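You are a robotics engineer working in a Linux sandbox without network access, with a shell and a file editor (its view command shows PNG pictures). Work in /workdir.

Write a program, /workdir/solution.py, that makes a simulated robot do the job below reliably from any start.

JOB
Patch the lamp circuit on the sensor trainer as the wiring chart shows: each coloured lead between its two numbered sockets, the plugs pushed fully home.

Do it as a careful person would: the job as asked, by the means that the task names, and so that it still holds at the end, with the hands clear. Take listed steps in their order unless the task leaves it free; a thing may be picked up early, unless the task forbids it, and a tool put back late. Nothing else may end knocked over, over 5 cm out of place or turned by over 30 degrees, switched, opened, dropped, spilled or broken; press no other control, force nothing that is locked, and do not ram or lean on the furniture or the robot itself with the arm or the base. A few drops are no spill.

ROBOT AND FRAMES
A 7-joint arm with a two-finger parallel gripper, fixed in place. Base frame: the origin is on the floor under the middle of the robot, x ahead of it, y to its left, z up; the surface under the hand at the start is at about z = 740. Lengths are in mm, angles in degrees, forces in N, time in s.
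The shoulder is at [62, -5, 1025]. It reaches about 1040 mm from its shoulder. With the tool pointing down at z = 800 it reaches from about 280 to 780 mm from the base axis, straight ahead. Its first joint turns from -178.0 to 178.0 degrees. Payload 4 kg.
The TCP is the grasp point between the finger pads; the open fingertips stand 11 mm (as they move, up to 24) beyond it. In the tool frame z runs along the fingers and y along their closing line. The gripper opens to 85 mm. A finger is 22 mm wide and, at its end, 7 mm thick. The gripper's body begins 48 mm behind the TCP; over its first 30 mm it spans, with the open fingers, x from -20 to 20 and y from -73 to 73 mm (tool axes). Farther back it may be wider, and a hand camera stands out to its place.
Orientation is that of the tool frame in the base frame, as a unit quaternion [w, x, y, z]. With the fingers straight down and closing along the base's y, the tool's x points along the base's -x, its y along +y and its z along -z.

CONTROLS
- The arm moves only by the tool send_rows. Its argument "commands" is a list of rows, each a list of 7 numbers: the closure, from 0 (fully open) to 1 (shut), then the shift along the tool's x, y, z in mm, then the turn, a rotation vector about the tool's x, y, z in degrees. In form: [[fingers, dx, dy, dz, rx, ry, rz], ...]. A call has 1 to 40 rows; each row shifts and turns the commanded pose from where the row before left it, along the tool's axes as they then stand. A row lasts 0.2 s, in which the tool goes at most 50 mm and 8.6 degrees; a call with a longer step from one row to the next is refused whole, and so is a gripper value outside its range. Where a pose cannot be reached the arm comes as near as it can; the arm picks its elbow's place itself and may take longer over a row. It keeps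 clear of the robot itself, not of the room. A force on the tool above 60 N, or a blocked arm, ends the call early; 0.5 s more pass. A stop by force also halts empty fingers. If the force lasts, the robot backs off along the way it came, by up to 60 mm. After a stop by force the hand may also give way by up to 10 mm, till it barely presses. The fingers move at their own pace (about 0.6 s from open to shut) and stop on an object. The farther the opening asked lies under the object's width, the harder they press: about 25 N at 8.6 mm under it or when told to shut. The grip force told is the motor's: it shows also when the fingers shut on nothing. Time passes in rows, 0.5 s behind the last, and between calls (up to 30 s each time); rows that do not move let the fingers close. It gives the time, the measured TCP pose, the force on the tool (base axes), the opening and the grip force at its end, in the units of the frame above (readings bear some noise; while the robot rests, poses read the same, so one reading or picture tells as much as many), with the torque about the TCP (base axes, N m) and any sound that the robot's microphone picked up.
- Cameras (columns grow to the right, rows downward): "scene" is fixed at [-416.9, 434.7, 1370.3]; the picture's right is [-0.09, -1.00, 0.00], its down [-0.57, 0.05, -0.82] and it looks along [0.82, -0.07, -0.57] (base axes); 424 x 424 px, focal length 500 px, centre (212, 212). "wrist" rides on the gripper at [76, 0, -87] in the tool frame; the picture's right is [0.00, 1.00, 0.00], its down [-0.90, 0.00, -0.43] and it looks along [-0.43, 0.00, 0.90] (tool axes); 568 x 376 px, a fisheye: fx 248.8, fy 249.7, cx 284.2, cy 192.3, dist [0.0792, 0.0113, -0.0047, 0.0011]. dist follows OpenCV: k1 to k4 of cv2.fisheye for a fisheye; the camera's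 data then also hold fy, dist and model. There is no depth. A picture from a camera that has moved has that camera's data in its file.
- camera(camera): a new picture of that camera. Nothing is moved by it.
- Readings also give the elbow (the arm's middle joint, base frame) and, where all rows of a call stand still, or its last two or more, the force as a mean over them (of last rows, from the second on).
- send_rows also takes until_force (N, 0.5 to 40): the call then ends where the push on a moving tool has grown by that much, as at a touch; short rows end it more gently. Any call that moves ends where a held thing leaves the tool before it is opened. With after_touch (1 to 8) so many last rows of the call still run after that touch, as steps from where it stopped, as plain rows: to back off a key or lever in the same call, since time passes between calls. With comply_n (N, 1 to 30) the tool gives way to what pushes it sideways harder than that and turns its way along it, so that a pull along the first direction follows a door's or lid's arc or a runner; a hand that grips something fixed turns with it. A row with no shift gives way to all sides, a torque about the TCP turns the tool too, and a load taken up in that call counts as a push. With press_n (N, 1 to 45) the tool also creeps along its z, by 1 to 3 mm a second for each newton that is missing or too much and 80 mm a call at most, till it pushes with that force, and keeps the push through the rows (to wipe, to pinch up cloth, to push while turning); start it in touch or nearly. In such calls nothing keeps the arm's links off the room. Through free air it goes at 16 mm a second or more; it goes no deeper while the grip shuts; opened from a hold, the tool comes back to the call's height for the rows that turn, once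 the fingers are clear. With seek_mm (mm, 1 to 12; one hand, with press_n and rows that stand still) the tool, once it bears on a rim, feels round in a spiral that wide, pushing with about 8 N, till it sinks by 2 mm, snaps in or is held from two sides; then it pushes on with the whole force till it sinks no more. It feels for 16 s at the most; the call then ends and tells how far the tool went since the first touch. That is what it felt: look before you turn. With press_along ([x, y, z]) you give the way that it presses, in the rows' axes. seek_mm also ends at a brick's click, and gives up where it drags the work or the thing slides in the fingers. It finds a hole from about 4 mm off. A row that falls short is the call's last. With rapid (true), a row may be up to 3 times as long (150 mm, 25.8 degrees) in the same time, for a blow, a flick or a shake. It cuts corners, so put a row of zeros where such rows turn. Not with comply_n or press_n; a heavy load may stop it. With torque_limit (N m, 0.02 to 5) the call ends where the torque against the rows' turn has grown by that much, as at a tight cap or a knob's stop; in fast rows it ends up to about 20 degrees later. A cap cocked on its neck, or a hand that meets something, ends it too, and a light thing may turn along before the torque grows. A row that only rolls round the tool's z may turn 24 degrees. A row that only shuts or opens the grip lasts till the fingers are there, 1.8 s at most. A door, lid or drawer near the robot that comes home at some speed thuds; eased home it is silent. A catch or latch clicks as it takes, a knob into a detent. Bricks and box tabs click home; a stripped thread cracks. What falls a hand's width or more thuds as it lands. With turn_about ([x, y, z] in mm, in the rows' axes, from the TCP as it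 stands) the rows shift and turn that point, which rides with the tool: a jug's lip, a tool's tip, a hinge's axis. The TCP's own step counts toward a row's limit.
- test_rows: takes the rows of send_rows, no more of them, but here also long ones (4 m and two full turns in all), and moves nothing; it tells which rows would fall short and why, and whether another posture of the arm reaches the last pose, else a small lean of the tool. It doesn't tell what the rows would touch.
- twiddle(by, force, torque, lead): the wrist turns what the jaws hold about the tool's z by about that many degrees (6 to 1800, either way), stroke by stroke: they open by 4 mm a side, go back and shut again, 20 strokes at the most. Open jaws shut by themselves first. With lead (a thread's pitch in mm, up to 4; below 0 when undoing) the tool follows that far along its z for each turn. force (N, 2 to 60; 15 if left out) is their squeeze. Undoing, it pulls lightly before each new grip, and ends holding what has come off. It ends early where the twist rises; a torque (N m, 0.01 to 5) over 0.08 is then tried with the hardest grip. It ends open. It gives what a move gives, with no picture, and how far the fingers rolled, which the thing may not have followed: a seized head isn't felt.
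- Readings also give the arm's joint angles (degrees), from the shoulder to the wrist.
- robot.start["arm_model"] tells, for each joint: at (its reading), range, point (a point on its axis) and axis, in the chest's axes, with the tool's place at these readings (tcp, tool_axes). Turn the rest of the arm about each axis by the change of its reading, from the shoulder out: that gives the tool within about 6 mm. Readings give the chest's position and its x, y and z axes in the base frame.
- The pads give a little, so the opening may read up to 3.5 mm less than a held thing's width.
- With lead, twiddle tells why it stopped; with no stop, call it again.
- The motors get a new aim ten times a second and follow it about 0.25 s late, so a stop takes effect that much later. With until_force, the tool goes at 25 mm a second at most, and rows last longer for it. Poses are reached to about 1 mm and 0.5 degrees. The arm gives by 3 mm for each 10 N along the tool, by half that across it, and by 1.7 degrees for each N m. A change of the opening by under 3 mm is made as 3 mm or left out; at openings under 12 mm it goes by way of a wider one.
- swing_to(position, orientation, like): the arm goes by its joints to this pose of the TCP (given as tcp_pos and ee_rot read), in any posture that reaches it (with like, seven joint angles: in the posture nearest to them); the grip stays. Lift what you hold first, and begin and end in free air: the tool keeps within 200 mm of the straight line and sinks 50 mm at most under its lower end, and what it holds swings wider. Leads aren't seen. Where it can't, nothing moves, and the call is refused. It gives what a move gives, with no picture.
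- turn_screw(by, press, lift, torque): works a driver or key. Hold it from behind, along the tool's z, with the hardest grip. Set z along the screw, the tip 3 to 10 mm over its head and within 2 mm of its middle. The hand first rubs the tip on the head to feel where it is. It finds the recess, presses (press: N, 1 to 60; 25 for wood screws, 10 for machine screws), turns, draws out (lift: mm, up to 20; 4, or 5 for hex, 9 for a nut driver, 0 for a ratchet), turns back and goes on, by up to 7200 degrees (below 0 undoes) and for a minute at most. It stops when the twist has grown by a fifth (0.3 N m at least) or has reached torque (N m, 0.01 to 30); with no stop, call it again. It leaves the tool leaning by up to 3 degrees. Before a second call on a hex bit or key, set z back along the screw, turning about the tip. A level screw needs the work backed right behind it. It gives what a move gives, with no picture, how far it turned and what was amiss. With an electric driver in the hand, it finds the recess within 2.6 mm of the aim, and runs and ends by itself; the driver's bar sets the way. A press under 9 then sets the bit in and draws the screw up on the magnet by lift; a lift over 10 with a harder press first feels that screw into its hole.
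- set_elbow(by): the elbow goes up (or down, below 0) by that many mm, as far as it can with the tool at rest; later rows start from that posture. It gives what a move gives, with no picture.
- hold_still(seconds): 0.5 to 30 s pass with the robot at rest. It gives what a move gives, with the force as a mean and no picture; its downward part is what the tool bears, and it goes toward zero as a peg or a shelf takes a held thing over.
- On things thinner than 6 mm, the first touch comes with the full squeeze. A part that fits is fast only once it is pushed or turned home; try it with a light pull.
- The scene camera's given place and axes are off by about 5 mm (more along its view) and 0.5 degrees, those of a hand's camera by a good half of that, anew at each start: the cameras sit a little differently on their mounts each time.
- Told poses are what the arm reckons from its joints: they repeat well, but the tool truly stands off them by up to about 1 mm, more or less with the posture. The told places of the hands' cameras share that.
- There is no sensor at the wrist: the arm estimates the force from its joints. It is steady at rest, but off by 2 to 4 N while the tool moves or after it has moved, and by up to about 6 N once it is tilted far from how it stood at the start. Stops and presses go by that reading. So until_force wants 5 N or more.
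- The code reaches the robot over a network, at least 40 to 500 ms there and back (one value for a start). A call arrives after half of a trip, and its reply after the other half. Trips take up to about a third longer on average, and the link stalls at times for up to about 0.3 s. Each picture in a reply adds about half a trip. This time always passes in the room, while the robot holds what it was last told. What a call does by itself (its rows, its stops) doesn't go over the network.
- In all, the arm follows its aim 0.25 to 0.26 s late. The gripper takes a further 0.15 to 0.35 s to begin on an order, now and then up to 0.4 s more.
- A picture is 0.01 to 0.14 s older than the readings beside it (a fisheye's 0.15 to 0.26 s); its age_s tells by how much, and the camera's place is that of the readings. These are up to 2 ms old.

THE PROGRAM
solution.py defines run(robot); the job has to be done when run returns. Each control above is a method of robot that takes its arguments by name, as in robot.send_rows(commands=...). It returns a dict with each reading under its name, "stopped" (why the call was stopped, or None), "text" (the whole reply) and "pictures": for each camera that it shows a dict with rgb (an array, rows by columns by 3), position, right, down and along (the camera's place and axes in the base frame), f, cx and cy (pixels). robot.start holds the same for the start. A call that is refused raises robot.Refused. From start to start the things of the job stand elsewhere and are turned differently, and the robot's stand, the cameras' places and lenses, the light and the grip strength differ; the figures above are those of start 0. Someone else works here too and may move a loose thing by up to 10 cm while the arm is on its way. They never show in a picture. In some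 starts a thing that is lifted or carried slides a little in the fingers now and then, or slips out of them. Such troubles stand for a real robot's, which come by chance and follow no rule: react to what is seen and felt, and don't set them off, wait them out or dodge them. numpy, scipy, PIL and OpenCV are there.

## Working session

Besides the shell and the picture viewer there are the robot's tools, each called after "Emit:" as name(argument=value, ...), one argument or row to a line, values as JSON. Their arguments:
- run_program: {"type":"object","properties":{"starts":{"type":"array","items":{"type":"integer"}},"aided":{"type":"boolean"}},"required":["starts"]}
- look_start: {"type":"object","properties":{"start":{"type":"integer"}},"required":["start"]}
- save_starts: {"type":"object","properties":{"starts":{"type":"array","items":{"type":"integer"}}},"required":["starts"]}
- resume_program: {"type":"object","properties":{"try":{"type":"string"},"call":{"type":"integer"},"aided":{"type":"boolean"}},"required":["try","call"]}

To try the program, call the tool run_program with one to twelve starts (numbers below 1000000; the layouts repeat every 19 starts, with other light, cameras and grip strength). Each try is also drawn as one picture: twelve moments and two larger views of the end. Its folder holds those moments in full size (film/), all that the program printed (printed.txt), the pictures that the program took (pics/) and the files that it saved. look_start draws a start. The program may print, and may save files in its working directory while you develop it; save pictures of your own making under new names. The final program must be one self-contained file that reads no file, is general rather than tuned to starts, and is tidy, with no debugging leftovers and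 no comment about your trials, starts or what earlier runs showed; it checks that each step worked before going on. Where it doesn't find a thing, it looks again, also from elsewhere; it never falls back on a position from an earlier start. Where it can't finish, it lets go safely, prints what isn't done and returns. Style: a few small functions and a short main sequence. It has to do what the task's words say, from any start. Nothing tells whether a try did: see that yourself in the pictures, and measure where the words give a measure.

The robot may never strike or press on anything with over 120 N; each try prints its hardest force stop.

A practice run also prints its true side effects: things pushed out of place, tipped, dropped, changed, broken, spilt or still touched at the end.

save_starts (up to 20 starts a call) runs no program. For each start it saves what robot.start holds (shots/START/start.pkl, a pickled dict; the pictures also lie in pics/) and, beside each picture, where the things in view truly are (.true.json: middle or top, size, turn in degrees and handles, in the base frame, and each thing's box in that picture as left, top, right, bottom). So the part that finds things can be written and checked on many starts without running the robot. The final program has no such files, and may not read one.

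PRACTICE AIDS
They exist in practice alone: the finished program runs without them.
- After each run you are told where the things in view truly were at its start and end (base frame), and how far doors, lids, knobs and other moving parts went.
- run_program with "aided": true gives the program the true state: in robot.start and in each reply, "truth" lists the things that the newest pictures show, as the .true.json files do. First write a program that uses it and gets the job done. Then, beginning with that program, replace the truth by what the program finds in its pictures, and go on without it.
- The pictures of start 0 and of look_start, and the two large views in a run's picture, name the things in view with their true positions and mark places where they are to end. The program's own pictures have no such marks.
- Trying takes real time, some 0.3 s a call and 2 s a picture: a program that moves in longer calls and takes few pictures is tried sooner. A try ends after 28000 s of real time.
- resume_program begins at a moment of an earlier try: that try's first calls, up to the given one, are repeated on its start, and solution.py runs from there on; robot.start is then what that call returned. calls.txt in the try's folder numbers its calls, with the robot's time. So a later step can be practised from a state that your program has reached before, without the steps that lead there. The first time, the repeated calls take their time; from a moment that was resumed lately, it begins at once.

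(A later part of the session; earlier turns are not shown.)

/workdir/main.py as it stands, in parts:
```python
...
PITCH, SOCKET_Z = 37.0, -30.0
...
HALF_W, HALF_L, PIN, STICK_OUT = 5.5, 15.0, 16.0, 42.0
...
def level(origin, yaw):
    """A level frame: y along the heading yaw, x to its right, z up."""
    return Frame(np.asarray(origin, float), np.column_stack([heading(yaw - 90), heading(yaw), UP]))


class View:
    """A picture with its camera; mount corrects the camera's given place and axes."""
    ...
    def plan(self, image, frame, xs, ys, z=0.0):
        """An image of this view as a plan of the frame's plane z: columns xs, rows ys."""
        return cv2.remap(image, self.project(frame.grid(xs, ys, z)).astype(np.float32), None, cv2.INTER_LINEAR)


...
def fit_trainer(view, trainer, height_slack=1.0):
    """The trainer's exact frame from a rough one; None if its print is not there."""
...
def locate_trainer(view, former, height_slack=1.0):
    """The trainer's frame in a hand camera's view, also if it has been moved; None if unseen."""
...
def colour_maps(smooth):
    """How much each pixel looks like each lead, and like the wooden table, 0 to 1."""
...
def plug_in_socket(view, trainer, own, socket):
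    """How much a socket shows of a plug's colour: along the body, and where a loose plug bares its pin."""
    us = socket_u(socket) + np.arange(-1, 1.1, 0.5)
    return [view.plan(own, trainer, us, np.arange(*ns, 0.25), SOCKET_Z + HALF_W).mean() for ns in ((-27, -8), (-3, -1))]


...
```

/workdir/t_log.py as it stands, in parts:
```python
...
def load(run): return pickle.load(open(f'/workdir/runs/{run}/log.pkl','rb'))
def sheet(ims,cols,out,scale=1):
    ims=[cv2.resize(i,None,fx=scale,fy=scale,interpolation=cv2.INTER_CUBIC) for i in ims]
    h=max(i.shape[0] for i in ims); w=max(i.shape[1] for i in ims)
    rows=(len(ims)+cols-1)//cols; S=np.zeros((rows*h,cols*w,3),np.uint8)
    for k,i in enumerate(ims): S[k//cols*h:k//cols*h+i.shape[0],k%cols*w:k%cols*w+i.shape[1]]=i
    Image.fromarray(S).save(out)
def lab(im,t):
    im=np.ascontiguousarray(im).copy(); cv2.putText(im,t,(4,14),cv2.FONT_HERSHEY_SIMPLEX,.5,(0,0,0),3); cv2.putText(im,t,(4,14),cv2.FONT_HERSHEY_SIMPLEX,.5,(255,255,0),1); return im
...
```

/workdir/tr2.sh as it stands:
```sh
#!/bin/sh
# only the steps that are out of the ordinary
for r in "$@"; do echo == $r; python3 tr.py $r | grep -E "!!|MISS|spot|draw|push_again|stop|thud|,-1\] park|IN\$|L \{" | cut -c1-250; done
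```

```bash
cd /workdir; ./tr2.sh $(cd runs; ls -d 012_*)
```

```text
== 012_start101
== 012_start103
== 012_start105
== 012_start106
== 012_start107
== 012_start108
== 012_start109
372: #24 [green(161,-67,4° 0.74),green(104,-69,-1° 0.73)] ch[(104,-69,-1° ,1] park[208.0,-176.0] #25 site[4,F(102.1,-73.9,2°),[]] took[[3.5,0.0,19.7],True] lay_far_end stop
431: #26 #27 [red(385,-189,-32° 0.97),red(323,-173,-6° 0.81)] ch[(323,-173,-6° ,1] land[70.5,-114.0] #28 site[4,F(324.1,-177.7,-5°),[]] took[[5.1,0.0,19.4],True] lay_far_end up4 #29 #30 hand[3.0,-1.0,19.4] MISS spot[42.0,-128.0] stop
531: #31 #32 [red(61,-118,-27° 0.91),red(36,-125,26° 0.89)] ch[(61,-118,-27° ,1] land[70.5,-114.0] #33 site[-4,F(62.3,-114.8,-26°),[-24,-22,-20,-18,-16]] took[[-4.3,0.0,20.7],False] lay_far_end spot[42.0,-128.0] stop
587: #34 #35 #36 [red(43,-132,-3° 0.81)] ch[(43,-132,-3° ,1] land[70.5,-114.0] #37 site[4,F(44.7,-130.2,-20°),[]] stop !!take the fingers shut on 0.0 mm,not on a plug let_go
612: #38 #39 [red(50,-128,-20° 0.96),red(33,-137,-4° 0.79)] ch[(50,-128,-20° ,1] land[70.5,-114.0] #40 site[-12,F(53.8,-116.8,-18°),.] stop !!take the fingers shut on 0.0 mm,not on a plug let_go
633: #41 [red(18,-138,-4° 0.91),red(44,-128,-20° 0.86)] ch[(18,-138,-4° ,1] land[70.5,-114.0] #42 site[4,F(18.3,-141.6,-4°),[]] stop took[[3.9,0.0,24.3],True] lay_far_end up4 #43 #44 hand[3.5,-0.7,24.3] IN snap
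824: #58 [purple(-200,-102,-25° 0.73),purple(-255,-79,-22° 0.72)] ch[(-255,-79,-22° ,1] land[181.5,-114.0] #59 site[4,F(-256.7,-80.8,-24°),[]] took[[3.0,0.0,19.8],True] lay_far_end up7 #60 #61 hand[2.2,-1.1,19.8] IN
904: #62 L {7} push_again snap
== 012_start112
== 012_start113
409: #40 [purple(-255,-19,-32° 0.71),purple(-305,13,-31° 0.71)] ch[(-255,-19,-32° ,-1] park[56.0,-200.0] #41 site[4,F(-257.0,-20.1,-32°),[]] took[[3.5,0.0,20.2],True] lay_far_end
== 012_start95
172: #13 [black(-10,-88,38° 0.86),black(-43,-156,76° 0.78)] ch[(-43,-156,76° ,1] land[-3.5,-114.0] #14 site[4,F(-39.5,-157.5,76°),[]] took[[2.9,0.0,20.3],True] lay_far_end up2 !!line_up a place is out of reach let_go !!put_down a place is out of reac
219: #15 #16 #17 #18 [black(21,-171,-138° 0.67),black(0,-149,20° 0.60)] ch[(0,-149,20° ,1] land[-3.5,-114.0] #19 site[16,F(-4.9,-153.2,-154°),.] stop took[[16.0,0.0,24.6],False] lay_far_end spot[-72.0,-110.0] stop
292: #20 #21 [black(-86,-89,2° 0.95),black(-70,-110,-26° 0.81)] ch[(-70,-110,-26° ,1] land[-3.5,-114.0] #22 site[54,F(-96.1,-158.1,-48°),.] draw_cable
318: #23 #24 [black(-118,-131,-6° 0.91),black(-106,-148,-32° 0.74)] ch[(-106,-148,-32° ,1] land[-3.5,-114.0] #25 site[-10,F(-117.2,-120.8,-4°),.] took[[-10.0,0.0,18.9],False] lay_far_end spot[-72.0,-110.0]
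== 012_start98
512: #42 [purple(-244,-102,-10° 0.77),purple(-184,-113,-12° 0.71)] ch[(-244,-102,-10° ,1] land[181.5,-114.0] #43 site[4,F(-244.5,-104.9,-10°),[]] took[[3.1,0.0,19.8],True] lay_far_end up7 #44 #45 hand[0.9,-1.0,19.8] IN
591: #46 L {5,7} push_again
612: #47 L {5,7} push_again
631: #48 L {5,7} push_again
650: #49 L {5,7} push_again snap
670: #50 L {5} [purple(173,-110,-48° 0.73)] ch[(173,-110,-48° ,-1] #51 site[4,F(169.7,-113.5,-50°),[]] took[[3.3,0.0,18.9],True] up10 #52 #53 hand[1.7,-0.5,18.9] IN snap
707: #54 L {5}
== 012_start99
```

```bash
cd /workdir; python3 tr.py 012_start98; python3 tr.py 012_start98 420 720 v
```

```text
 #0 #1 #2
17: #3 #4 [black(-141,-98,8° 0.76),black(-82,-90,7° 0.67)] ch[(-141,-98,8° ,1] park[344.0,-104.0] #5 site[4,F(-140.3,-102.6,8°),[]] took[[4.0,0.0,19.3],True] lay_far_end
99: #6 #7 [blue(-42,-85,0° 0.80),blue(17,-89,-4° 0.76)] ch[(-42,-85,0° ,1] land[-40.5,-114.0] #8 site[4,F(-41.4,-90.3,-1°),[]] took[[4.0,0.0,20.3],True] lay_far_end up1 #9 #10 hand[3.2,-0.9,20.3] IN snap
164: #11 [blue(-43,-116,-54° 0.72)] ch[(-43,-116,-54° ,-1] #12 site[4,F(-44.9,-117.2,-56°),[]] took[[4.6,0.0,19.9],True] up3 #13 #14 hand[3.9,-0.4,19.9] IN snap
203: #15 #16 #17 [black(378,-110,-16° 0.78),black(300,-99,-1° 0.75)] ch[(300,-99,-1° ,1] land[-3.5,-114.0] #18 site[4,F(300.5,-104.1,-1°),[]] took[[3.8,0.0,19.5],True] lay_far_end up2 #19 #20 hand[2.3,-0.9,19.5] IN snap
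283: #21 [black(-5,-113,-54° 0.68)] ch[(-5,-113,-54° ,1] #22 site[4,F(-7.1,-116.1,-54°),[]] took[[4.0,0.0,20.0],True] up6 #23 #24 hand[3.0,-0.7,20.0] IN snap
322: #25 [red(70,-133,-26° 0.86),red(123,-144,-28° 0.81)] ch[(70,-133,-26° ,1] land[70.5,-114.0] #26 site[4,F(67.9,-136.1,-27°),[]] took[[2.9,0.0,19.4],True] lay_far_end up4 #27 #28 hand[1.7,-0.8,19.4] IN snap
386: #29 [red(70,-117,-56° 0.87)] ch[(70,-117,-56° ,-1] #30 site[4,F(66.8,-119.4,-56°),[]] took[[3.4,0.0,20.0],True] up8 #31 #32 hand[1.9,-0.5,20.0] IN snap
425: #33 #34 [green(192,-121,-3° 0.90),green(253,-125,-4° 0.89)] ch[(192,-121,-3° ,1] #35 site[4,F(192.2,-125.0,-4°),[]] took[[3.7,0.0,19.9],True] up5 #36 #37 hand[2.4,-0.9,19.9] IN snap
473: #38 [green(154,-123,-74° 0.66)] ch[(154,-123,-74° ,-1] #39 site[4,F(150.3,-125.3,-76°),[]] took[[5.4,0.0,19.4],True] up9 #40 #41 hand[4.5,-0.7,19.4] IN snap
512: #42 [purple(-244,-102,-10° 0.77),purple(-184,-113,-12° 0.71)] ch[(-244,-102,-10° ,1] land[181.5,-114.0] #43 site[4,F(-244.5,-104.9,-10°),[]] took[[3.1,0.0,19.8],True] lay_far_end up7 #44 #45 hand[0.9,-1.0,19.8] IN
591: #46 L {5,7} push_again
612: #47 L {5,7} push_again
631: #48 L {5,7} push_again
650: #49 L {5,7} push_again snap
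670: #50 L {5} [purple(173,-110,-48° 0.73)] ch[(173,-110,-48° ,-1] #51 site[4,F(169.7,-113.5,-50°),[]] took[[3.3,0.0,18.9],True] up10 #52 #53 hand[1.7,-0.5,18.9] IN snap
707: #54 L {5}
421 . [ 92.7 -18.5 -10.1] F [  0.2 -11.8   3.9] gap 10.8  heard: snap
422 . [ 92.6 -18.7 -10.4] F [0.9 0.3 0.2] gap 10.8
424 . [ 92.6 -18.7 -10.3] F [1.7 0.2 0.7] gap 18.1
425 . [ 92.4 -18.8  58.1] F [0.4 0.4 0.1] gap 18.1
425 survey
427 pic 33
427 trainer [476.4 531.9 802.2] 42.47 plugged [1,2,3,4,6,8] loose set()
427 in_the_way green -> None
431 pic 34
431 find_plugs green -> [green(192,-121,-3° 0.90),green(253,-125,-4° 0.89)]
431 choose_plug [green(192,-121,-3° 0.90),green(253,-125,-4° 0.89)] -> [green(192,-121,-3° 0.90),1]
431 landing_spot green(192,-121,-3° 0.90) green(253,-125,-4° 0.89) -> None
431 plug_in green(192,-121,-3° 0.90) 5 None
431 take green(192,-121,-3° 0.90)
434 pic 35
434 grip_site green(193,-121,-4° 0.99) -> [4,F(192.2,-125.0,-4°),[]]
448 take  -> [[3.7,0.0,19.9],True]
448 line_up green 5 [3.7,0.0,19.9]
457 pic 36
460 pic 37
460 plug_in_hand F(-17.1,-54.3,-90°) green 19.92 -> [2.4,-0.9,19.9]
460 line_up  -> [2.4,-0.9,19.9]
460 feel_into 5 [2.4,-0.9,19.9]
462 . [-17.2 -36.6 -10. ] F [0.8 0.5 0.7] gap 10.8
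464 . [-17.8 -31.9 -10.1] F [-0.4 -1.2  0.9] gap 10.8
465 . [-17.7 -29.   -9.8] F [ 0.5 -5.7  2.4] gap 10.8
466 . [-17.8 -25.1  -9.8] F [ 0.8 -5.8  1.4] gap 10.8
466 feel_into  -> True
466 push_home 5 [2.4,-0.9,19.9]
468 . [-18.  -18.7 -10. ] F [  2.5 -12.4   3.3] gap 10.8  heard: snap
470 . [-18.  -18.9 -10.2] F [ 0.4  0.1 -0.5] gap 10.8
471 . [-18.  -18.9 -10.2] F [0.5 0.7 0.2] gap 18.1
473 . [-17.5 -19.3  58.1] F [ 0.9 -0.6 -0.8] gap 18.1
473 survey
474 pic 38
474 trainer [476.5 531.9 802.2] 42.46 plugged [1,2,3,4,5,6,8] loose set()
474 in_the_way green -> None
474 find_plugs green -> [green(154,-123,-74° 0.66)]
474 choose_plug [green(154,-123,-74° 0.66)] -> [green(154,-123,-74° 0.66),-1]
474 plug_in green(154,-123,-74° 0.66) 9
474 take green(154,-123,-74° 0.66)
479 pic 39
479 grip_site green(154,-124,-76° 0.98) -> [4,F(150.3,-125.3,-76°),[]]
493 take  -> [[5.4,0.0,19.4],True]
493 line_up green 9 [5.4,0.0,19.4]
496 pic 40
500 pic 41
500 plug_in_hand F(129.3,-56.1,-90°) green 19.42 -> [4.5,-0.7,19.4]
500 line_up  -> [4.5,-0.7,19.4]
500 feel_into 9 [4.5,-0.7,19.4]
501 . [130.3 -38.8 -10.2] F [ 0.7 -0.7  0.3] gap 11.2
503 . [130.2 -34.2 -10.6] F [ 0.7 -1.2 -1. ] gap 10.8
504 . [130.3 -31.3 -10.4] F [-0.2 -5.9  0.1] gap 10.8
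506 . [130.1 -27.4 -10.5] F [ 0.1 -4.6 -0.5] gap 10.8
506 feel_into  -> True
506 push_home 9 [4.5,-0.7,19.4]
507 . [130.2 -21.  -10.3] F [  1.8 -15.3   1.6] gap 10.8  heard: snap
509 . [130.3 -21.3 -10.7] F [ 1.8  2.  -4.2] gap 10.8
511 . [130.3 -21.2 -10.6] F [ 2.  -1.1 -0.2] gap 18.1
512 . [130.9 -22.4  58.6] F [0.7 0.6 0.3] gap 18.1
512 survey
514 pic 42
514 trainer [476.8 531.9 802.2] 42.46 plugged [1,2,3,4,5,6,8,9] loose set()
514 in_the_way purple -> None
514 find_plugs purple -> [purple(-244,-102,-10° 0.77),purple(-184,-113,-12° 0.71)]
514 choose_plug [purple(-244,-102,-10° 0.77),purple(-184,-113,-12° 0.71)] -> [purple(-244,-102,-10° 0.77),1]
514 landing_spot purple(-244,-102,-10° 0.77) purple(-184,-113,-12° 0.71) -> [181.5,-114.0]
514 plug_in purple(-244,-102,-10° 0.77) 7 [181.5,-114.0]
514 take purple(-244,-102,-10° 0.77)
518 pic 43
518 grip_site purple(-244,-101,-10° 1.00) -> [4,F(-244.5,-104.9,-10°),[]]
532 take  -> [[3.1,0.0,19.8],True]
532 lay_far_end [181.5,-114.0] 1
544 . [-243.7 -104.4  313. ] F [ 0.9 -0.6 -2.2] gap 10.8
561 . [170.4 -75.4 311.7] F [-0.6  0.3 -0.3] gap 10.8
566 . [171.8 -74.3 192.7] F [-0.3  0.9  0.8] gap 10.8
566 line_up purple 7 [3.1,0.0,19.8]
575 pic 44
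578 pic 45
578 plug_in_hand F(55.3,-54.0,-90°) purple 19.82 -> [0.9,-1.0,19.8]
578 line_up  -> [0.9,-1.0,19.8]
578 feel_into 7 [0.9,-1.0,19.8]
580 . [ 56.3 -34.6 -10.3] F [ 1.3 -1.2 -0.4] gap 10.8
582 . [ 56.2 -30.4 -12.5] F [ 0.4 -2.8 -3.9] gap 10.8
583 . [ 56.3 -28.4 -12.4] F [ 1.5 -8.4 -1.1] gap 10.8
584 . [ 56.2 -26.3 -12. ] F [ 1.2 -8.9 -0.8] gap 10.8
584 feel_into  -> True
584 push_home 7 [0.9,-1.0,19.8]
586 . [ 56.1 -24.  -11.4] F [  1.4 -27.2   5.2] gap 10.8
587 . [ 56.2 -24.5 -11.7] F [-1.5  1.1 -5.9] gap 10.8
589 . [ 56.2 -24.4 -11.4] F [ 1.  -0.9 -1.8] gap 18.1
591 . [ 56.6 -25.6  59.3] F [ 0.6  0.  -0.6] gap 18.1
591 survey
593 pic 46
593 trainer [476.7 531.6 802.2] 42.43 plugged [1,2,3,4,5,6,7,8,9] loose {5,7}
593 push_again 5
602 push_home 5 [4.0,0.0,19.5]
604 . [-18.2 -23.8 -10.5] F [  4.8 -20.9   7.4] gap 10.8
605 . [-17.9 -23.6 -10.8] F [  5.  -25.6   9. ] gap 10.8
606 . [-18.  -23.3 -10.9] F [  4.7 -27.9   9.4] gap 10.8
608 . [-17.9 -23.9 -11.9] F [ 2.3 -3.9 -0.2] gap 10.8
610 . [-17.9 -23.7 -11.8] F [ 0.7  0.7 -0.6] gap 18.1
612 . [-18.9 -22.7  59.2] F [ 1.8 -0.1  0.8] gap 18.1
612 survey
614 pic 47
614 trainer [476.7 532.2 802.2] 42.46 plugged [1,2,3,4,5,6,7,8,9] loose {5,7}
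614 push_again 5
623 push_home 5 [4.0,0.0,19.5]
625 . [-17.8 -23.9  -9.7] F [  3.9 -19.2   7.8] gap 11.2
626 . [-18.  -23.3  -9.9] F [  5.4 -26.4  10.3] gap 11.2
628 . [-17.8 -23.9 -10.9] F [2.9 0.6 0.3] gap 11.2
629 . [-18.4 -24.3  -9.9] F [0.8 0.4 0.9] gap 18.1
631 . [-18.7 -24.4  57.4] F [ 2.6  1.8 -0.8] gap 18.1
631 survey
633 pic 48
633 trainer [476.6 532.  802.2] 42.50 plugged [1,2,3,4,5,6,7,8,9] loose {5,7}
633 push_again 5
642 push_home 5 [4.0,0.0,19.5]
644 . [-17.8 -23.5 -10.7] F [  5.1 -18.    7.9] gap 11.2
645 . [-18.  -23.2 -11. ] F [  6.5 -26.    9.4] gap 11.2
647 . [-17.7 -23.9 -11.8] F [ 3.2 -0.5  1.4] gap 11.2
649 . [-18.4 -23.1 -10.8] F [ 3.2 -0.1 -0.1] gap 18.1
650 . [-18.2 -23.6  57.7] F [1.3 0.8 0.6] gap 18.1
650 survey
652 pic 49
652 trainer [476.8 532.  802.2] 42.49 plugged [1,2,3,4,5,6,7,8,9] loose {5,7}
652 push_again 7
662 push_home 7 [4.0,0.0,19.5]
664 . [ 56.2 -20.8  -9.6] F [  3.9 -15.8   7.1] gap 11.2
665 . [ 56.1 -16.5  -9.8] F [  4.3 -14.    5.4] gap 11.2  heard: snap
667 . [ 56.2 -17.  -10.1] F [3.8 1.2 0.4] gap 10.8
668 . [ 55.1 -17.3 -10.7] F [ 2.6 -0.4  0.4] gap 18.1
670 . [ 55.2 -17.2  58. ] F [ 1.4 -0.5 -0.1] gap 18.1
670 survey
672 pic 50
672 trainer [476.7 531.9 802.2] 42.45 plugged [1,2,3,4,5,6,7,8,9] loose {5}
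672 in_the_way purple -> None
672 find_plugs purple -> [purple(173,-110,-48° 0.73)]
672 choose_plug [purple(173,-110,-48° 0.73)] -> [purple(173,-110,-48° 0.73),-1]
672 plug_in purple(173,-110,-48° 0.73) 10
672 take purple(173,-110,-48° 0.73)
676 pic 51
676 grip_site purple(173,-111,-50° 0.99) -> [4,F(169.7,-113.5,-50°),[]]
690 take  -> [[3.3,0.0,18.9],True]
690 line_up purple 10 [3.3,0.0,18.9]
692 pic 52
696 pic 53
696 plug_in_hand F(166.5,-54.5,-90°) purple 18.92 -> [1.7,-0.5,18.9]
696 line_up  -> [1.7,-0.5,18.9]
696 feel_into 10 [1.7,-0.5,18.9]
698 . [167.  -35.3 -11.4] F [1.8 0.8 0.2] gap 10.8
699 . [167.1 -30.9 -11.5] F [ 0.  -1.9 -0.5] gap 10.8
701 . [167.2 -25.6 -11.3] F [ 1.5 -1.1  1.4] gap 10.8
701 feel_into  -> True
701 push_home 10 [1.7,-0.5,18.9]
702 . [167.1 -17.8 -11. ] F [  0.5 -13.9   3.8] gap 10.8  heard: snap
704 . [167.1 -18.  -11.3] F [ 0.1  2.  -1.4] gap 10.8
705 . [167.3 -19.2 -11.5] F [ 2.  -0.2 -0.7] gap 18.1
707 . [167.  -19.1  58.6] F [1.4 0.5 1. ] gap 18.1
707 survey
709 pic 54
709 trainer [476.7 532.  802.2] 42.47 plugged [1,2,3,4,5,6,7,8,9,10] loose {5}
```

```bash
cd /workdir; cat t_n.py; cat t_log.py; cat t_o.py; cat t_f.py; cat t_v.py; cat t_w.py
```

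```text
from t_f import *
import glob,collections
for r in sorted(glob.glob('runs/006_*')):
    r=r[5:]; L=load(r); S=[e for e in L if e['kind']=='survey']
    vals=collections.defaultdict(list)
    for j,e in enumerate(S[:-1]):
        v=View(e['pic'],e['mount']); tr=level(*S[j+1]['tr']); tr=locate_trainer(v,level(*e['tr'])); 
        if tr is None: continue
        tr=level([*tr.origin[:2],e['tr'][0][2]],tr.yaw)
        maps=colour_maps(v.smooth)
        for s,c in e['done'].items(): vals[s].append(plug_in_socket(v,tr,maps[c],s)[1])
    print(r[4:],' '.join('%d:%.2f-%.2f'%(s,min(x),max(x)) for s,x in sorted(vals.items())))
    if r.endswith('45'): print(np.round(vals[2],2))
import pickle,sys,numpy as np,cv2
from PIL import Image
def load(run): return pickle.load(open(f'/workdir/runs/{run}/log.pkl','rb'))
def sheet(ims,cols,out,scale=1):
    ims=[cv2.resize(i,None,fx=scale,fy=scale,interpolation=cv2.INTER_CUBIC) for i in ims]
    h=max(i.shape[0] for i in ims); w=max(i.shape[1] for i in ims)
    rows=(len(ims)+cols-1)//cols; S=np.zeros((rows*h,cols*w,3),np.uint8)
    for k,i in enumerate(ims): S[k//cols*h:k//cols*h+i.shape[0],k%cols*w:k%cols*w+i.shape[1]]=i
    Image.fromarray(S).save(out)
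def lab(im,t):
    im=np.ascontiguousarray(im).copy(); cv2.putText(im,t,(4,14),cv2.FONT_HERSHEY_SIMPLEX,.5,(0,0,0),3); cv2.putText(im,t,(4,14),cv2.FONT_HERSHEY_SIMPLEX,.5,(255,255,0),1); return im
if __name__=='__main__':
    L=load(sys.argv[1])
    if len(sys.argv)==2: print([(i,e['kind']) for i,e in enumerate(L)])
    else: sheet([lab(L[int(i)]['pic']['rgb'],f"{i} {L[int(i)]['kind']}") for i in sys.argv[4:]],int(sys.argv[2]),'v/s.png',float(sys.argv[3]))
from t_f import *
ims=[]
for a in sys.argv[3:]:
    r,i=a.split(':'); L=load(r if '_' in r else '00%s_start%s'%tuple(r.split('.'))); e=L[int(i)]
    v=View(e['pic'],e['mount']); tr=level(*e['tr']); tr=locate_trainer(v,tr) or tr
    S=float(sys.argv[2]); xs,ys=np.arange(-340,440,S),np.arange(40,-310,-S)
    im=v.plan(v.rgb,tr,xs,ys,-58).copy()
    for u in range(-300,440,50): im[-(8 if u%100==0 else 4):,int((u-xs[0])/S)]=255
    for n in range(-300,40,50): im[int((ys[0]-n)/S),:(8 if n%100==0 else 4)]=255
    ims.append(lab(im,a))
sheet(ims,int(sys.argv[1]),'v/s.png')
from t_log import *
import main as M, types, time
from main import *
WIR={"red":[4,8],"purple":[7,10],"green":[5,9],"black":[2,6],"blue":[1,3]}
def mkjob(e,tr=None,plugged=None):
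    arm=Arm.__new__(Arm); arm.reading=e['reading']; arm.gap=0
    tr=tr or level(*e['tr'])
    return Job(arm,tr,WIR,level(tr.world([-30,110,-62]),tr.yaw),plugged=dict(e['done'] if plugged is None else plugged))
def draw_site(v,job,table,plug,S=.4):
    cable=table.cable(plug); cl=table.clutter(plug,cable)
    try: site=grip_site(job,table,plug,cable,cl)
    except Trouble: site=None
    xs,ys=np.arange(-55,55,S),np.arange(50,-110,-S)
    im=v.plan(v.rgb,plug.frame,xs,ys).copy()
    c=table.at(cl,table.place(plug.frame.grid(xs,ys)))
    im=(im*(1-.5*c[...,None])+.5*c[...,None]*np.array([0,255,255])).astype(np.uint8)
    px=lambda P:np.int32(((plug.frame.local(P)[...,:2]-[xs[0],ys[0]])/[S,-S]).round())
    cv2.polylines(im,[px(plug.frame.world([[-5.5,-15,0],[5.5,-15,0],[5.5,15,0],[0,15,0],[0,31,0],[0,15,0],[-5.5,15,0]]))],True,(255,255,255),1)
    for f in cable: cv2.circle(im,tuple(map(int,px(f.origin))),1,(255,255,255),-1)
    if site:
        for s in (-1,1): cv2.polylines(im,[px(site.world([[9*s,-11,0],[16*s,-11,0],[16*s,11,0],[9*s,11,0]]))],True,(255,255,0),1)
    cr=[y for y in range(-24, 34, 2) if table.share(cl, plug.frame, 11, y - 2, y + 2) > 0.08]
    return lab(im,'%.2f %s'%(plug.score,(min(cr),max(cr)) if cr else ''))
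if __name__=='__main__':
    ims=[]
    for r in ('004_start9','004_start2','004_start5'):
        L=load(r)
        if r[-1]=='5': L=L[:9]
        for i,e in enumerate(L):
            if e['kind']=='survey':
                v=View(e['pic'],e['mount']); job=mkjob(e); t=time.time(); job.table=Table(v,job); c=next_lead(job)
                if c:
                    P=job.table.plugs(c); out=''
                    if len(job.empty(c))==2:
                        p,s,spot=first_move(job,P[:2]); out=(job.table.place(p.frame.origin).round(),s,spot)
                    print(r[4:],i,c,[(job.table.place(p.frame.origin).round().tolist(),round(p.score,2)) for p in P],out,round(time.time()-t,1))
            if e['kind']=='hover':
                v=View(e['pic'],e['mount']); job=mkjob(e); table=Table(v,job)
                p=min(table.plugs(e['colour']),key=lambda p:distance(p.frame.origin[:2],v.eye[:2]))
                ims.append(draw_site(v,job,table,p,.6))
    sheet(ims,8,'v/s.png')
import glob,re,sys,numpy as np
for f in sorted(glob.glob('runs/00[%s]_*/trace.txt'%sys.argv[1])):
    L=open(f).read().split('\n'); out=[]; cur=None; tr=None
    for l in L:
        s=l[7:].strip()
        if s.startswith('push_home'): cur=[int(s.split()[1]),[],tr]
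        elif s.startswith('.') and cur is not None and 'gap 1' in s:
            x=[float(v) for v in re.findall(r'-?\d+\.\d*',s)]
            if x[6]<13: cur[1].append('%.0f%s'%(-x[4],'*' if 'snap' in s else ''))
        elif s.startswith('trainer'):
            x=[float(v) for v in re.findall(r'-?\d+\.\d*',s)]; tr=x[:4]
            if cur:
                a=np.radians(tr[3]); d=(tr[0]-cur[2][0])*np.cos(a)+(tr[1]-cur[2][1])*np.sin(a)+np.radians(tr[3]-cur[2][3])*(cur[0]-5.5)*37
                out.append('%d:%s(%.1f)'%(cur[0],','.join(cur[1][:-1]),d)); cur=None
    print(f[5:16],' '.join(out))
from t_f import *
ims=[]
for a in sys.argv[1:]:
    r,i=a.split(':'); e=load('00%s_start%s'%tuple(r.split('.')))[int(i)]
    v=View(e['pic'],e['mount']); job=mkjob(e); c=v.project(job.arm.tool.world([20,0,20])).astype(int)
    im=cv2.resize(v.rgb[c[1]-70:c[1]+50,c[0]-45:c[0]+45],None,fx=3,fy=3,interpolation=cv2.INTER_CUBIC)
    for x in (0,10,20,30,40):
        p=((v.project(job.arm.tool.world([x,12,20]))-[c[0]-45,c[1]-70]+.5)*3).astype(int); cv2.circle(im,tuple(map(int,p)),2,(0,255,255),-1)
    ims.append(lab(im,a))
sheet(ims,6,'v/s.png')
```

```bash
cd /workdir; cat > t_s.py <<'X'
from t_f import *
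import sys
ims=[]
for a in sys.argv[1:]:
    r,i=a.split(':'); e=load(r)[int(i)]
    v=View(e['pic'],e['mount']); tr0=level(*e['tr']); tr=locate_trainer(v,tr0); tr=level([*tr.origin[:2],tr0.origin[2]],tr.yaw)
    maps=colour_maps(v.smooth)
    print(a,{s:np.round(plug_in_socket(v,tr,maps[c],s),2).tolist() for s,c in sorted(e['done'].items())})
    xs,ys=np.arange(-190,190,.3),np.arange(10,-60,-.3)
    ims.append(lab(v.plan(v.rgb,tr,xs,ys,SOCKET_Z+HALF_W),a))
sheet(ims,1,'v/s.png')
X
python3 t_s.py 012_start98:42 012_start98:46 012_start98:47 012_start98:50 012_start98:54
```

```text
012_start98:42 {1: [1.0, 1.0], 2: [1.0, 0.9300000071525574], 3: [1.0, 1.0], 4: [1.0, 1.0], 5: [0.699999988079071, 0.9300000071525574], 6: [0.6600000262260437, 0.9100000262260437], 8: [1.0, 1.0], 9: [1.0, 1.0]}
012_start98:46 {1: [1.0, 0.9900000095367432], 2: [1.0, 0.9700000286102295], 3: [1.0, 1.0], 4: [1.0, 1.0], 5: [0.7300000190734863, 0.6800000071525574], 6: [0.75, 0.9700000286102295], 7: [0.9900000095367432, 0.0], 8: [1.0, 1.0], 9: [1.0, 1.0]}
012_start98:47 {1: [1.0, 1.0], 2: [1.0, 0.9200000166893005], 3: [1.0, 1.0], 4: [1.0, 1.0], 5: [0.6899999976158142, 0.9300000071525574], 6: [0.8299999833106995, 0.949999988079071], 7: [1.0, 0.0], 8: [1.0, 1.0], 9: [1.0, 1.0]}
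012_start98:50 {1: [1.0, 0.949999988079071], 2: [1.0, 0.7799999713897705], 3: [1.0, 1.0], 4: [1.0, 1.0], 5: [0.6899999976158142, 0.949999988079071], 6: [0.6499999761581421, 0.9100000262260437], 7: [1.0, 1.0], 8: [1.0, 1.0], 9: [1.0, 1.0]}
012_start98:54 {1: [1.0, 1.0], 2: [1.0, 0.9399999976158142], 3: [1.0, 0.9700000286102295], 4: [1.0, 1.0], 5: [0.699999988079071, 0.6100000143051147], 6: [0.8100000023841858, 0.9599999785423279], 7: [1.0, 1.0], 8: [1.0, 1.0], 9: [1.0, 1.0], 10: [1.0, 1.0]}
```

View /workdir/v/s.png

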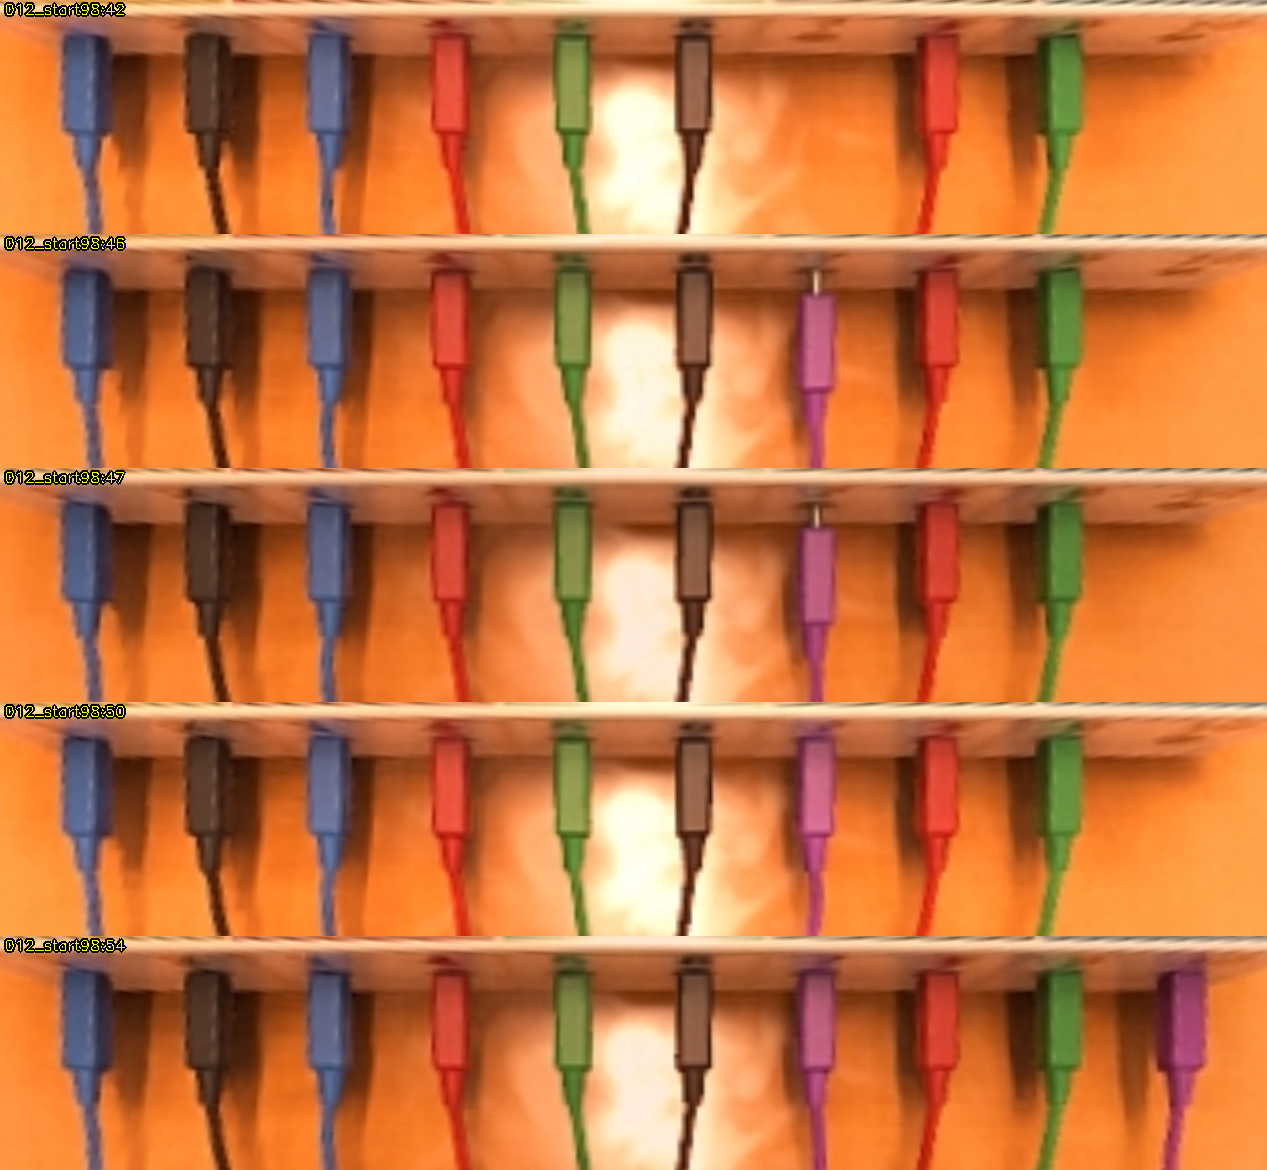

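```bash
cd /workdir; cat > t_n2.py <<'X'
from t_f import *
import glob,collections
out=[]
for r in sorted(glob.glob('runs/00[89]_*')+glob.glob('runs/012_*')):
    r=r[5:]; L=load(r)
    for i,e in enumerate(L):
        if e['kind']!='survey' or not e['done']: continue
        v=View(e['pic'],e['mount']); tr0=level(*e['tr']); tr=fit_trainer(v,tr0)
        if tr is None: continue
        tr=level([*tr.origin[:2],tr0.origin[2]],tr.yaw)
        maps=colour_maps(v.smooth)
        for s,c in e['done'].items(): out.append((r,i,s,c,*plug_in_socket(v,tr,maps[c],s)))
pickle.dump(out,open('fronts.pkl','wb'))
print(len(out))
for o in sorted(out,key=lambda o:o[5])[:40]: print(o[:4],np.round(o[4:],2))
print('bodies')
for o in sorted(out,key=lambda o:o[4])[:10]: print(o[:4],np.round(o[4:],2))
X
time python3 t_n2.py
```

```text
2235
('008_start57', 9, 1, 'blue') [1. 0.]
('009_start78', 46, 7, 'purple') [1. 0.]
('012_start109', 62, 7, 'purple') [0.99 0.  ]
('012_start98', 46, 7, 'purple') [0.99 0.  ]
('012_start98', 47, 7, 'purple') [1. 0.]
('012_start98', 48, 7, 'purple') [1. 0.]
('012_start98', 49, 7, 'purple') [1. 0.]
('012_start98', 54, 5, 'green') [0.7  0.61]
('012_start98', 46, 5, 'green') [0.73 0.68]
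('012_start98', 50, 2, 'black') [1.   0.78]
('012_start98', 48, 5, 'green') [0.71 0.8 ]
('012_start98', 21, 2, 'black') [1.  0.8]
('009_start91', 44, 5, 'green') [0.97 0.8 ]
('012_start98', 48, 2, 'black') [1.  0.8]
('012_start107', 42, 5, 'green') [0.98 0.83]
('012_start98', 49, 2, 'black') [1.   0.83]
('012_start98', 38, 5, 'green') [0.73 0.85]
('008_start74', 51, 10, 'purple') [1.   0.86]
('012_start98', 29, 2, 'black') [1.   0.87]
('008_start69', 44, 5, 'green') [1.   0.87]
('012_start98', 15, 1, 'blue') [1.   0.88]
('012_start98', 25, 6, 'black') [0.72 0.88]
('009_start80', 37, 8, 'red') [1.   0.91]
('012_start98', 50, 6, 'black') [0.65 0.91]
('012_start98', 42, 6, 'black') [0.66 0.91]
('012_start105', 46, 5, 'green') [1.   0.91]
('012_start98', 47, 2, 'black') [1.   0.92]
('009_start80', 33, 8, 'red') [1.   0.92]
('012_start98', 42, 2, 'black') [1.   0.93]
('012_start98', 42, 5, 'green') [0.7  0.93]
('012_start98', 47, 5, 'green') [0.69 0.93]
('012_start98', 29, 6, 'black') [0.83 0.93]
('012_start98', 33, 6, 'black') [0.73 0.93]
('012_start98', 54, 2, 'black') [1.   0.94]
('009_start80', 33, 4, 'red') [1.   0.94]
('012_start98', 25, 2, 'black') [1.   0.94]
('009_start90', 48, 5, 'green') [1.   0.94]
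('012_start98', 47, 6, 'black') [0.83 0.95]
('012_start113', 24, 1, 'blue') [1.   0.95]
('009_start79', 33, 6, 'black') [0.89 0.95]
bodies
('012_start105', 22, 6, 'black') [0.47 1.  ]
('012_start105', 26, 6, 'black') [0.51 1.  ]
('008_start69', 48, 6, 'black') [0.52 1.  ]
('008_start63', 24, 6, 'black') [0.52 0.99]
('008_start63', 32, 6, 'black') [0.53 1.  ]
('008_start73', 21, 6, 'black') [0.54 1.  ]
('008_start57', 32, 6, 'black') [0.54 1.  ]
('008_start63', 40, 6, 'black') [0.55 1.  ]
('008_start63', 46, 6, 'black') [0.55 1.  ]
('008_start63', 52, 6, 'black') [0.59 1.  ]
real	1m3.036s
user	1m2.042s
sys	0m0.812s
```

```bash
cd /workdir; python3 tr.py 012_start95 | sed -n 3,9p; python3 tr.py 012_start95 172 292 v
```

```text
75: #5 [blue(19,-73,13° 0.85),blue(76,-60,15° 0.74)] ch[(19,-73,13° ,1] land[-40.5,-96.0] #6 site[4,F(19.4,-78.6,14°),[]] took[[3.8,0.0,19.2],True] lay_far_end up1 #7 #8 hand[2.3,-0.7,19.2] IN snap
137: #9 [blue(-70,-96,-14° 0.74)] ch[(-70,-96,-14° ,-1] #10 site[4,F(-70.8,-99.4,-14°),[]] took[[4.1,0.0,19.2],True] up3 #11 #12 hand[2.7,-0.5,19.2] IN snap
172: #13 [black(-10,-88,38° 0.86),black(-43,-156,76° 0.78)] ch[(-43,-156,76° ,1] land[-3.5,-114.0] #14 site[4,F(-39.5,-157.5,76°),[]] took[[2.9,0.0,20.3],True] lay_far_end up2 !!line_up a place is out of reach let_go !!put_down a place is out of reach thud
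219: #15 #16 #17 #18 [black(21,-171,-138° 0.67),black(0,-149,20° 0.60)] ch[(0,-149,20° ,1] land[-3.5,-114.0] #19 site[16,F(-4.9,-153.2,-154°),.] stop took[[16.0,0.0,24.6],False] lay_far_end spot[-72.0,-110.0] stop
292: #20 #21 [black(-86,-89,2° 0.95),black(-70,-110,-26° 0.81)] ch[(-70,-110,-26° ,1] land[-3.5,-114.0] #22 site[54,F(-96.1,-158.1,-48°),.] draw_cable
318: #23 #24 [black(-118,-131,-6° 0.91),black(-106,-148,-32° 0.74)] ch[(-106,-148,-32° ,1] land[-3.5,-114.0] #25 site[-10,F(-117.2,-120.8,-4°),.] took[[-10.0,0.0,18.9],False] lay_far_end spot[-72.0,-110.0]
379: #26 [black(-38,-134,-36° 0.86),black(-74,-120,0° 0.79)] ch[(-38,-134,-36° ,1] land[-3.5,-114.0] #27 site[4,F(-40.6,-137.1,-34°),[]] took[[3.4,0.0,19.7],True] lay_far_end up2 #28 #29 hand[3.1,-0.8,19.7] IN snap
174 pic 13
174 trainer [349.7 436.4 803.7] 42.73 plugged [1,3] loose set()
174 in_the_way black -> None
174 find_plugs black -> [black(-10,-88,38° 0.86),black(-43,-156,76° 0.78)]
174 choose_plug [black(-10,-88,38° 0.86),black(-43,-156,76° 0.78)] -> [black(-43,-156,76° 0.78),1]
174 landing_spot black(-43,-156,76° 0.78) black(-10,-88,38° 0.86) -> [-3.5,-114.0]
174 plug_in black(-43,-156,76° 0.78) 2 [-3.5,-114.0]
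174 take black(-43,-156,76° 0.78)
178 pic 14
178 grip_site black(-43,-156,76° 0.84) -> [4,F(-39.5,-157.5,76°),[]]
191 take  -> [[2.9,0.0,20.3],True]
191 lay_far_end [-3.5,-114.0] 1
202 . [ -41.7 -157.   313.6] F [-0.2 -1.8 -1.3] gap 11.2
206 . [-13.8 -74.1 312.6] F [-0.2 -0.4  0.7] gap 10.8
213 . [-13.1 -74.5 193.2] F [-2.3 -1.   0.7] gap 10.8
213 line_up black 2 [2.9,0.0,20.3]
216 !! line_up a place is out of reach
216 let_go
216 put_down [-39.5,-157.5]
217 !! put_down a place is out of reach
219 . [-26.8 -72.2 175.4] F [ 2.7 -1.7  2.1] gap 18.0  heard: thud
219 survey
221 pic 15
221 trainer [349.8 435.8 803.7] 42.71 plugged [1,3] loose set()
221 in_the_way black -> None
225 pic 16
230 pic 17
234 pic 18
234 find_plugs black -> [black(21,-171,-138° 0.67),black(0,-149,20° 0.60)]
234 choose_plug [black(21,-171,-138° 0.67),black(0,-149,20° 0.60)] -> [black(0,-149,20° 0.60),1]
234 landing_spot black(0,-149,20° 0.60) black(21,-171,-138° 0.67) -> [-3.5,-114.0]
234 plug_in black(0,-149,20° 0.60) 2 [-3.5,-114.0]
234 take black(0,-149,20° 0.60)
237 pic 19
237 grip_site black(2,-168,-154° 0.64) -> [16,F(-4.9,-153.2,-154°),.]
249 . [  -5.7 -152.2  -32. ] F [-1.2 -1.6  0.5] gap 18.4 stopped in row 9: the force on the tool
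257 take  -> [[16.0,0.0,24.6],False]
257 lay_far_end [-3.5,-114.0] 1
270 . [ -26.7 -109.7  312.5] F [ 1.3 -2.  -0.5] gap 11.2
272 . [-14.  -74.  313.9] F [-0.9 -2.6  1.3] gap 11.2
278 . [-12.3 -74.7 192.6] F [-0.2 -1.4  0.2] gap 11.2
278 clear_spot black 2 -> [-72.0,-110.0]
278 put_down [-72.0,-110.0] 42.71
289 . [ -71.9 -109.3  -21. ] F [-1.  -0.8  3.2] gap 11.2 stopped in row 4: the force on the tool
292 survey
```

```bash
cd /workdir; ls runs/012_start95; grep -n -E "^ *[0-9]+" runs/012_start95/calls.txt | awk '{print}' | sed -n 68,90p | cut -c1-300; cat runs/012_start95/printed.txt; python3 - <<'X'
from t_log import *
L=load('012_start95')
for i in (13,14,15): print(i,L[i]['reading']['joint angles'],L[i]['reading']['elbow'],L[i]['reading']['tcp_pos'])
X
```

```text
calls.txt
film
film.png
log.pkl
pics
printed.txt
solution.py
trace.txt
68:68 167.8 s send_rows
69:69 169.2 s send_rows
70:70 170.3 s send_rows
71:71 171.7 s send_rows
72:72 173.6 s send_rows
73:73 173.6 s camera
74:74 178.2 s send_rows
75:75 178.2 s camera
76:76 180.3 s send_rows
77:77 183.9 s send_rows
78:78 186.0 s send_rows
79:79 187.4 s send_rows
80:80 190.9 s send_rows
81:81 202.4 s send_rows
82:82 206.5 s send_rows
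83:83 212.7 s send_rows
84:84 215.7 s send_rows
85:85 216.5 s send_rows
86:86 217.2 s send_rows
87:87 218.6 s send_rows
88:88 219.3 s send_rows
89:89 220.9 s send_rows
90:90 220.9 s camera
Starting this step again: a place is out of reach
END t=785 plugged=10 unsnapped=[] tries={'purple': 3, 'blue': 2, 'black': 6, 'red': 2, 'green': 2}
13 [16.8, 25.7, -63.0, 104.5, 29.4, 61.9, -47.5] [232.9, 43.0, 1405.9] [254.8, 348.6, 969.7]
14 [14.3, 45.6, -73.4, 117.1, 52.1, 59.7, 5.3] [350.0, 63.8, 1323.9] [232.5, 313.2, 861.0]
15 [-112.9, -14.1, -168.9, 105.6, -2.2, 55.6, -12.5] [83.9, 102.1, 1433.0] [255.7, 349.9, 969.9]
```

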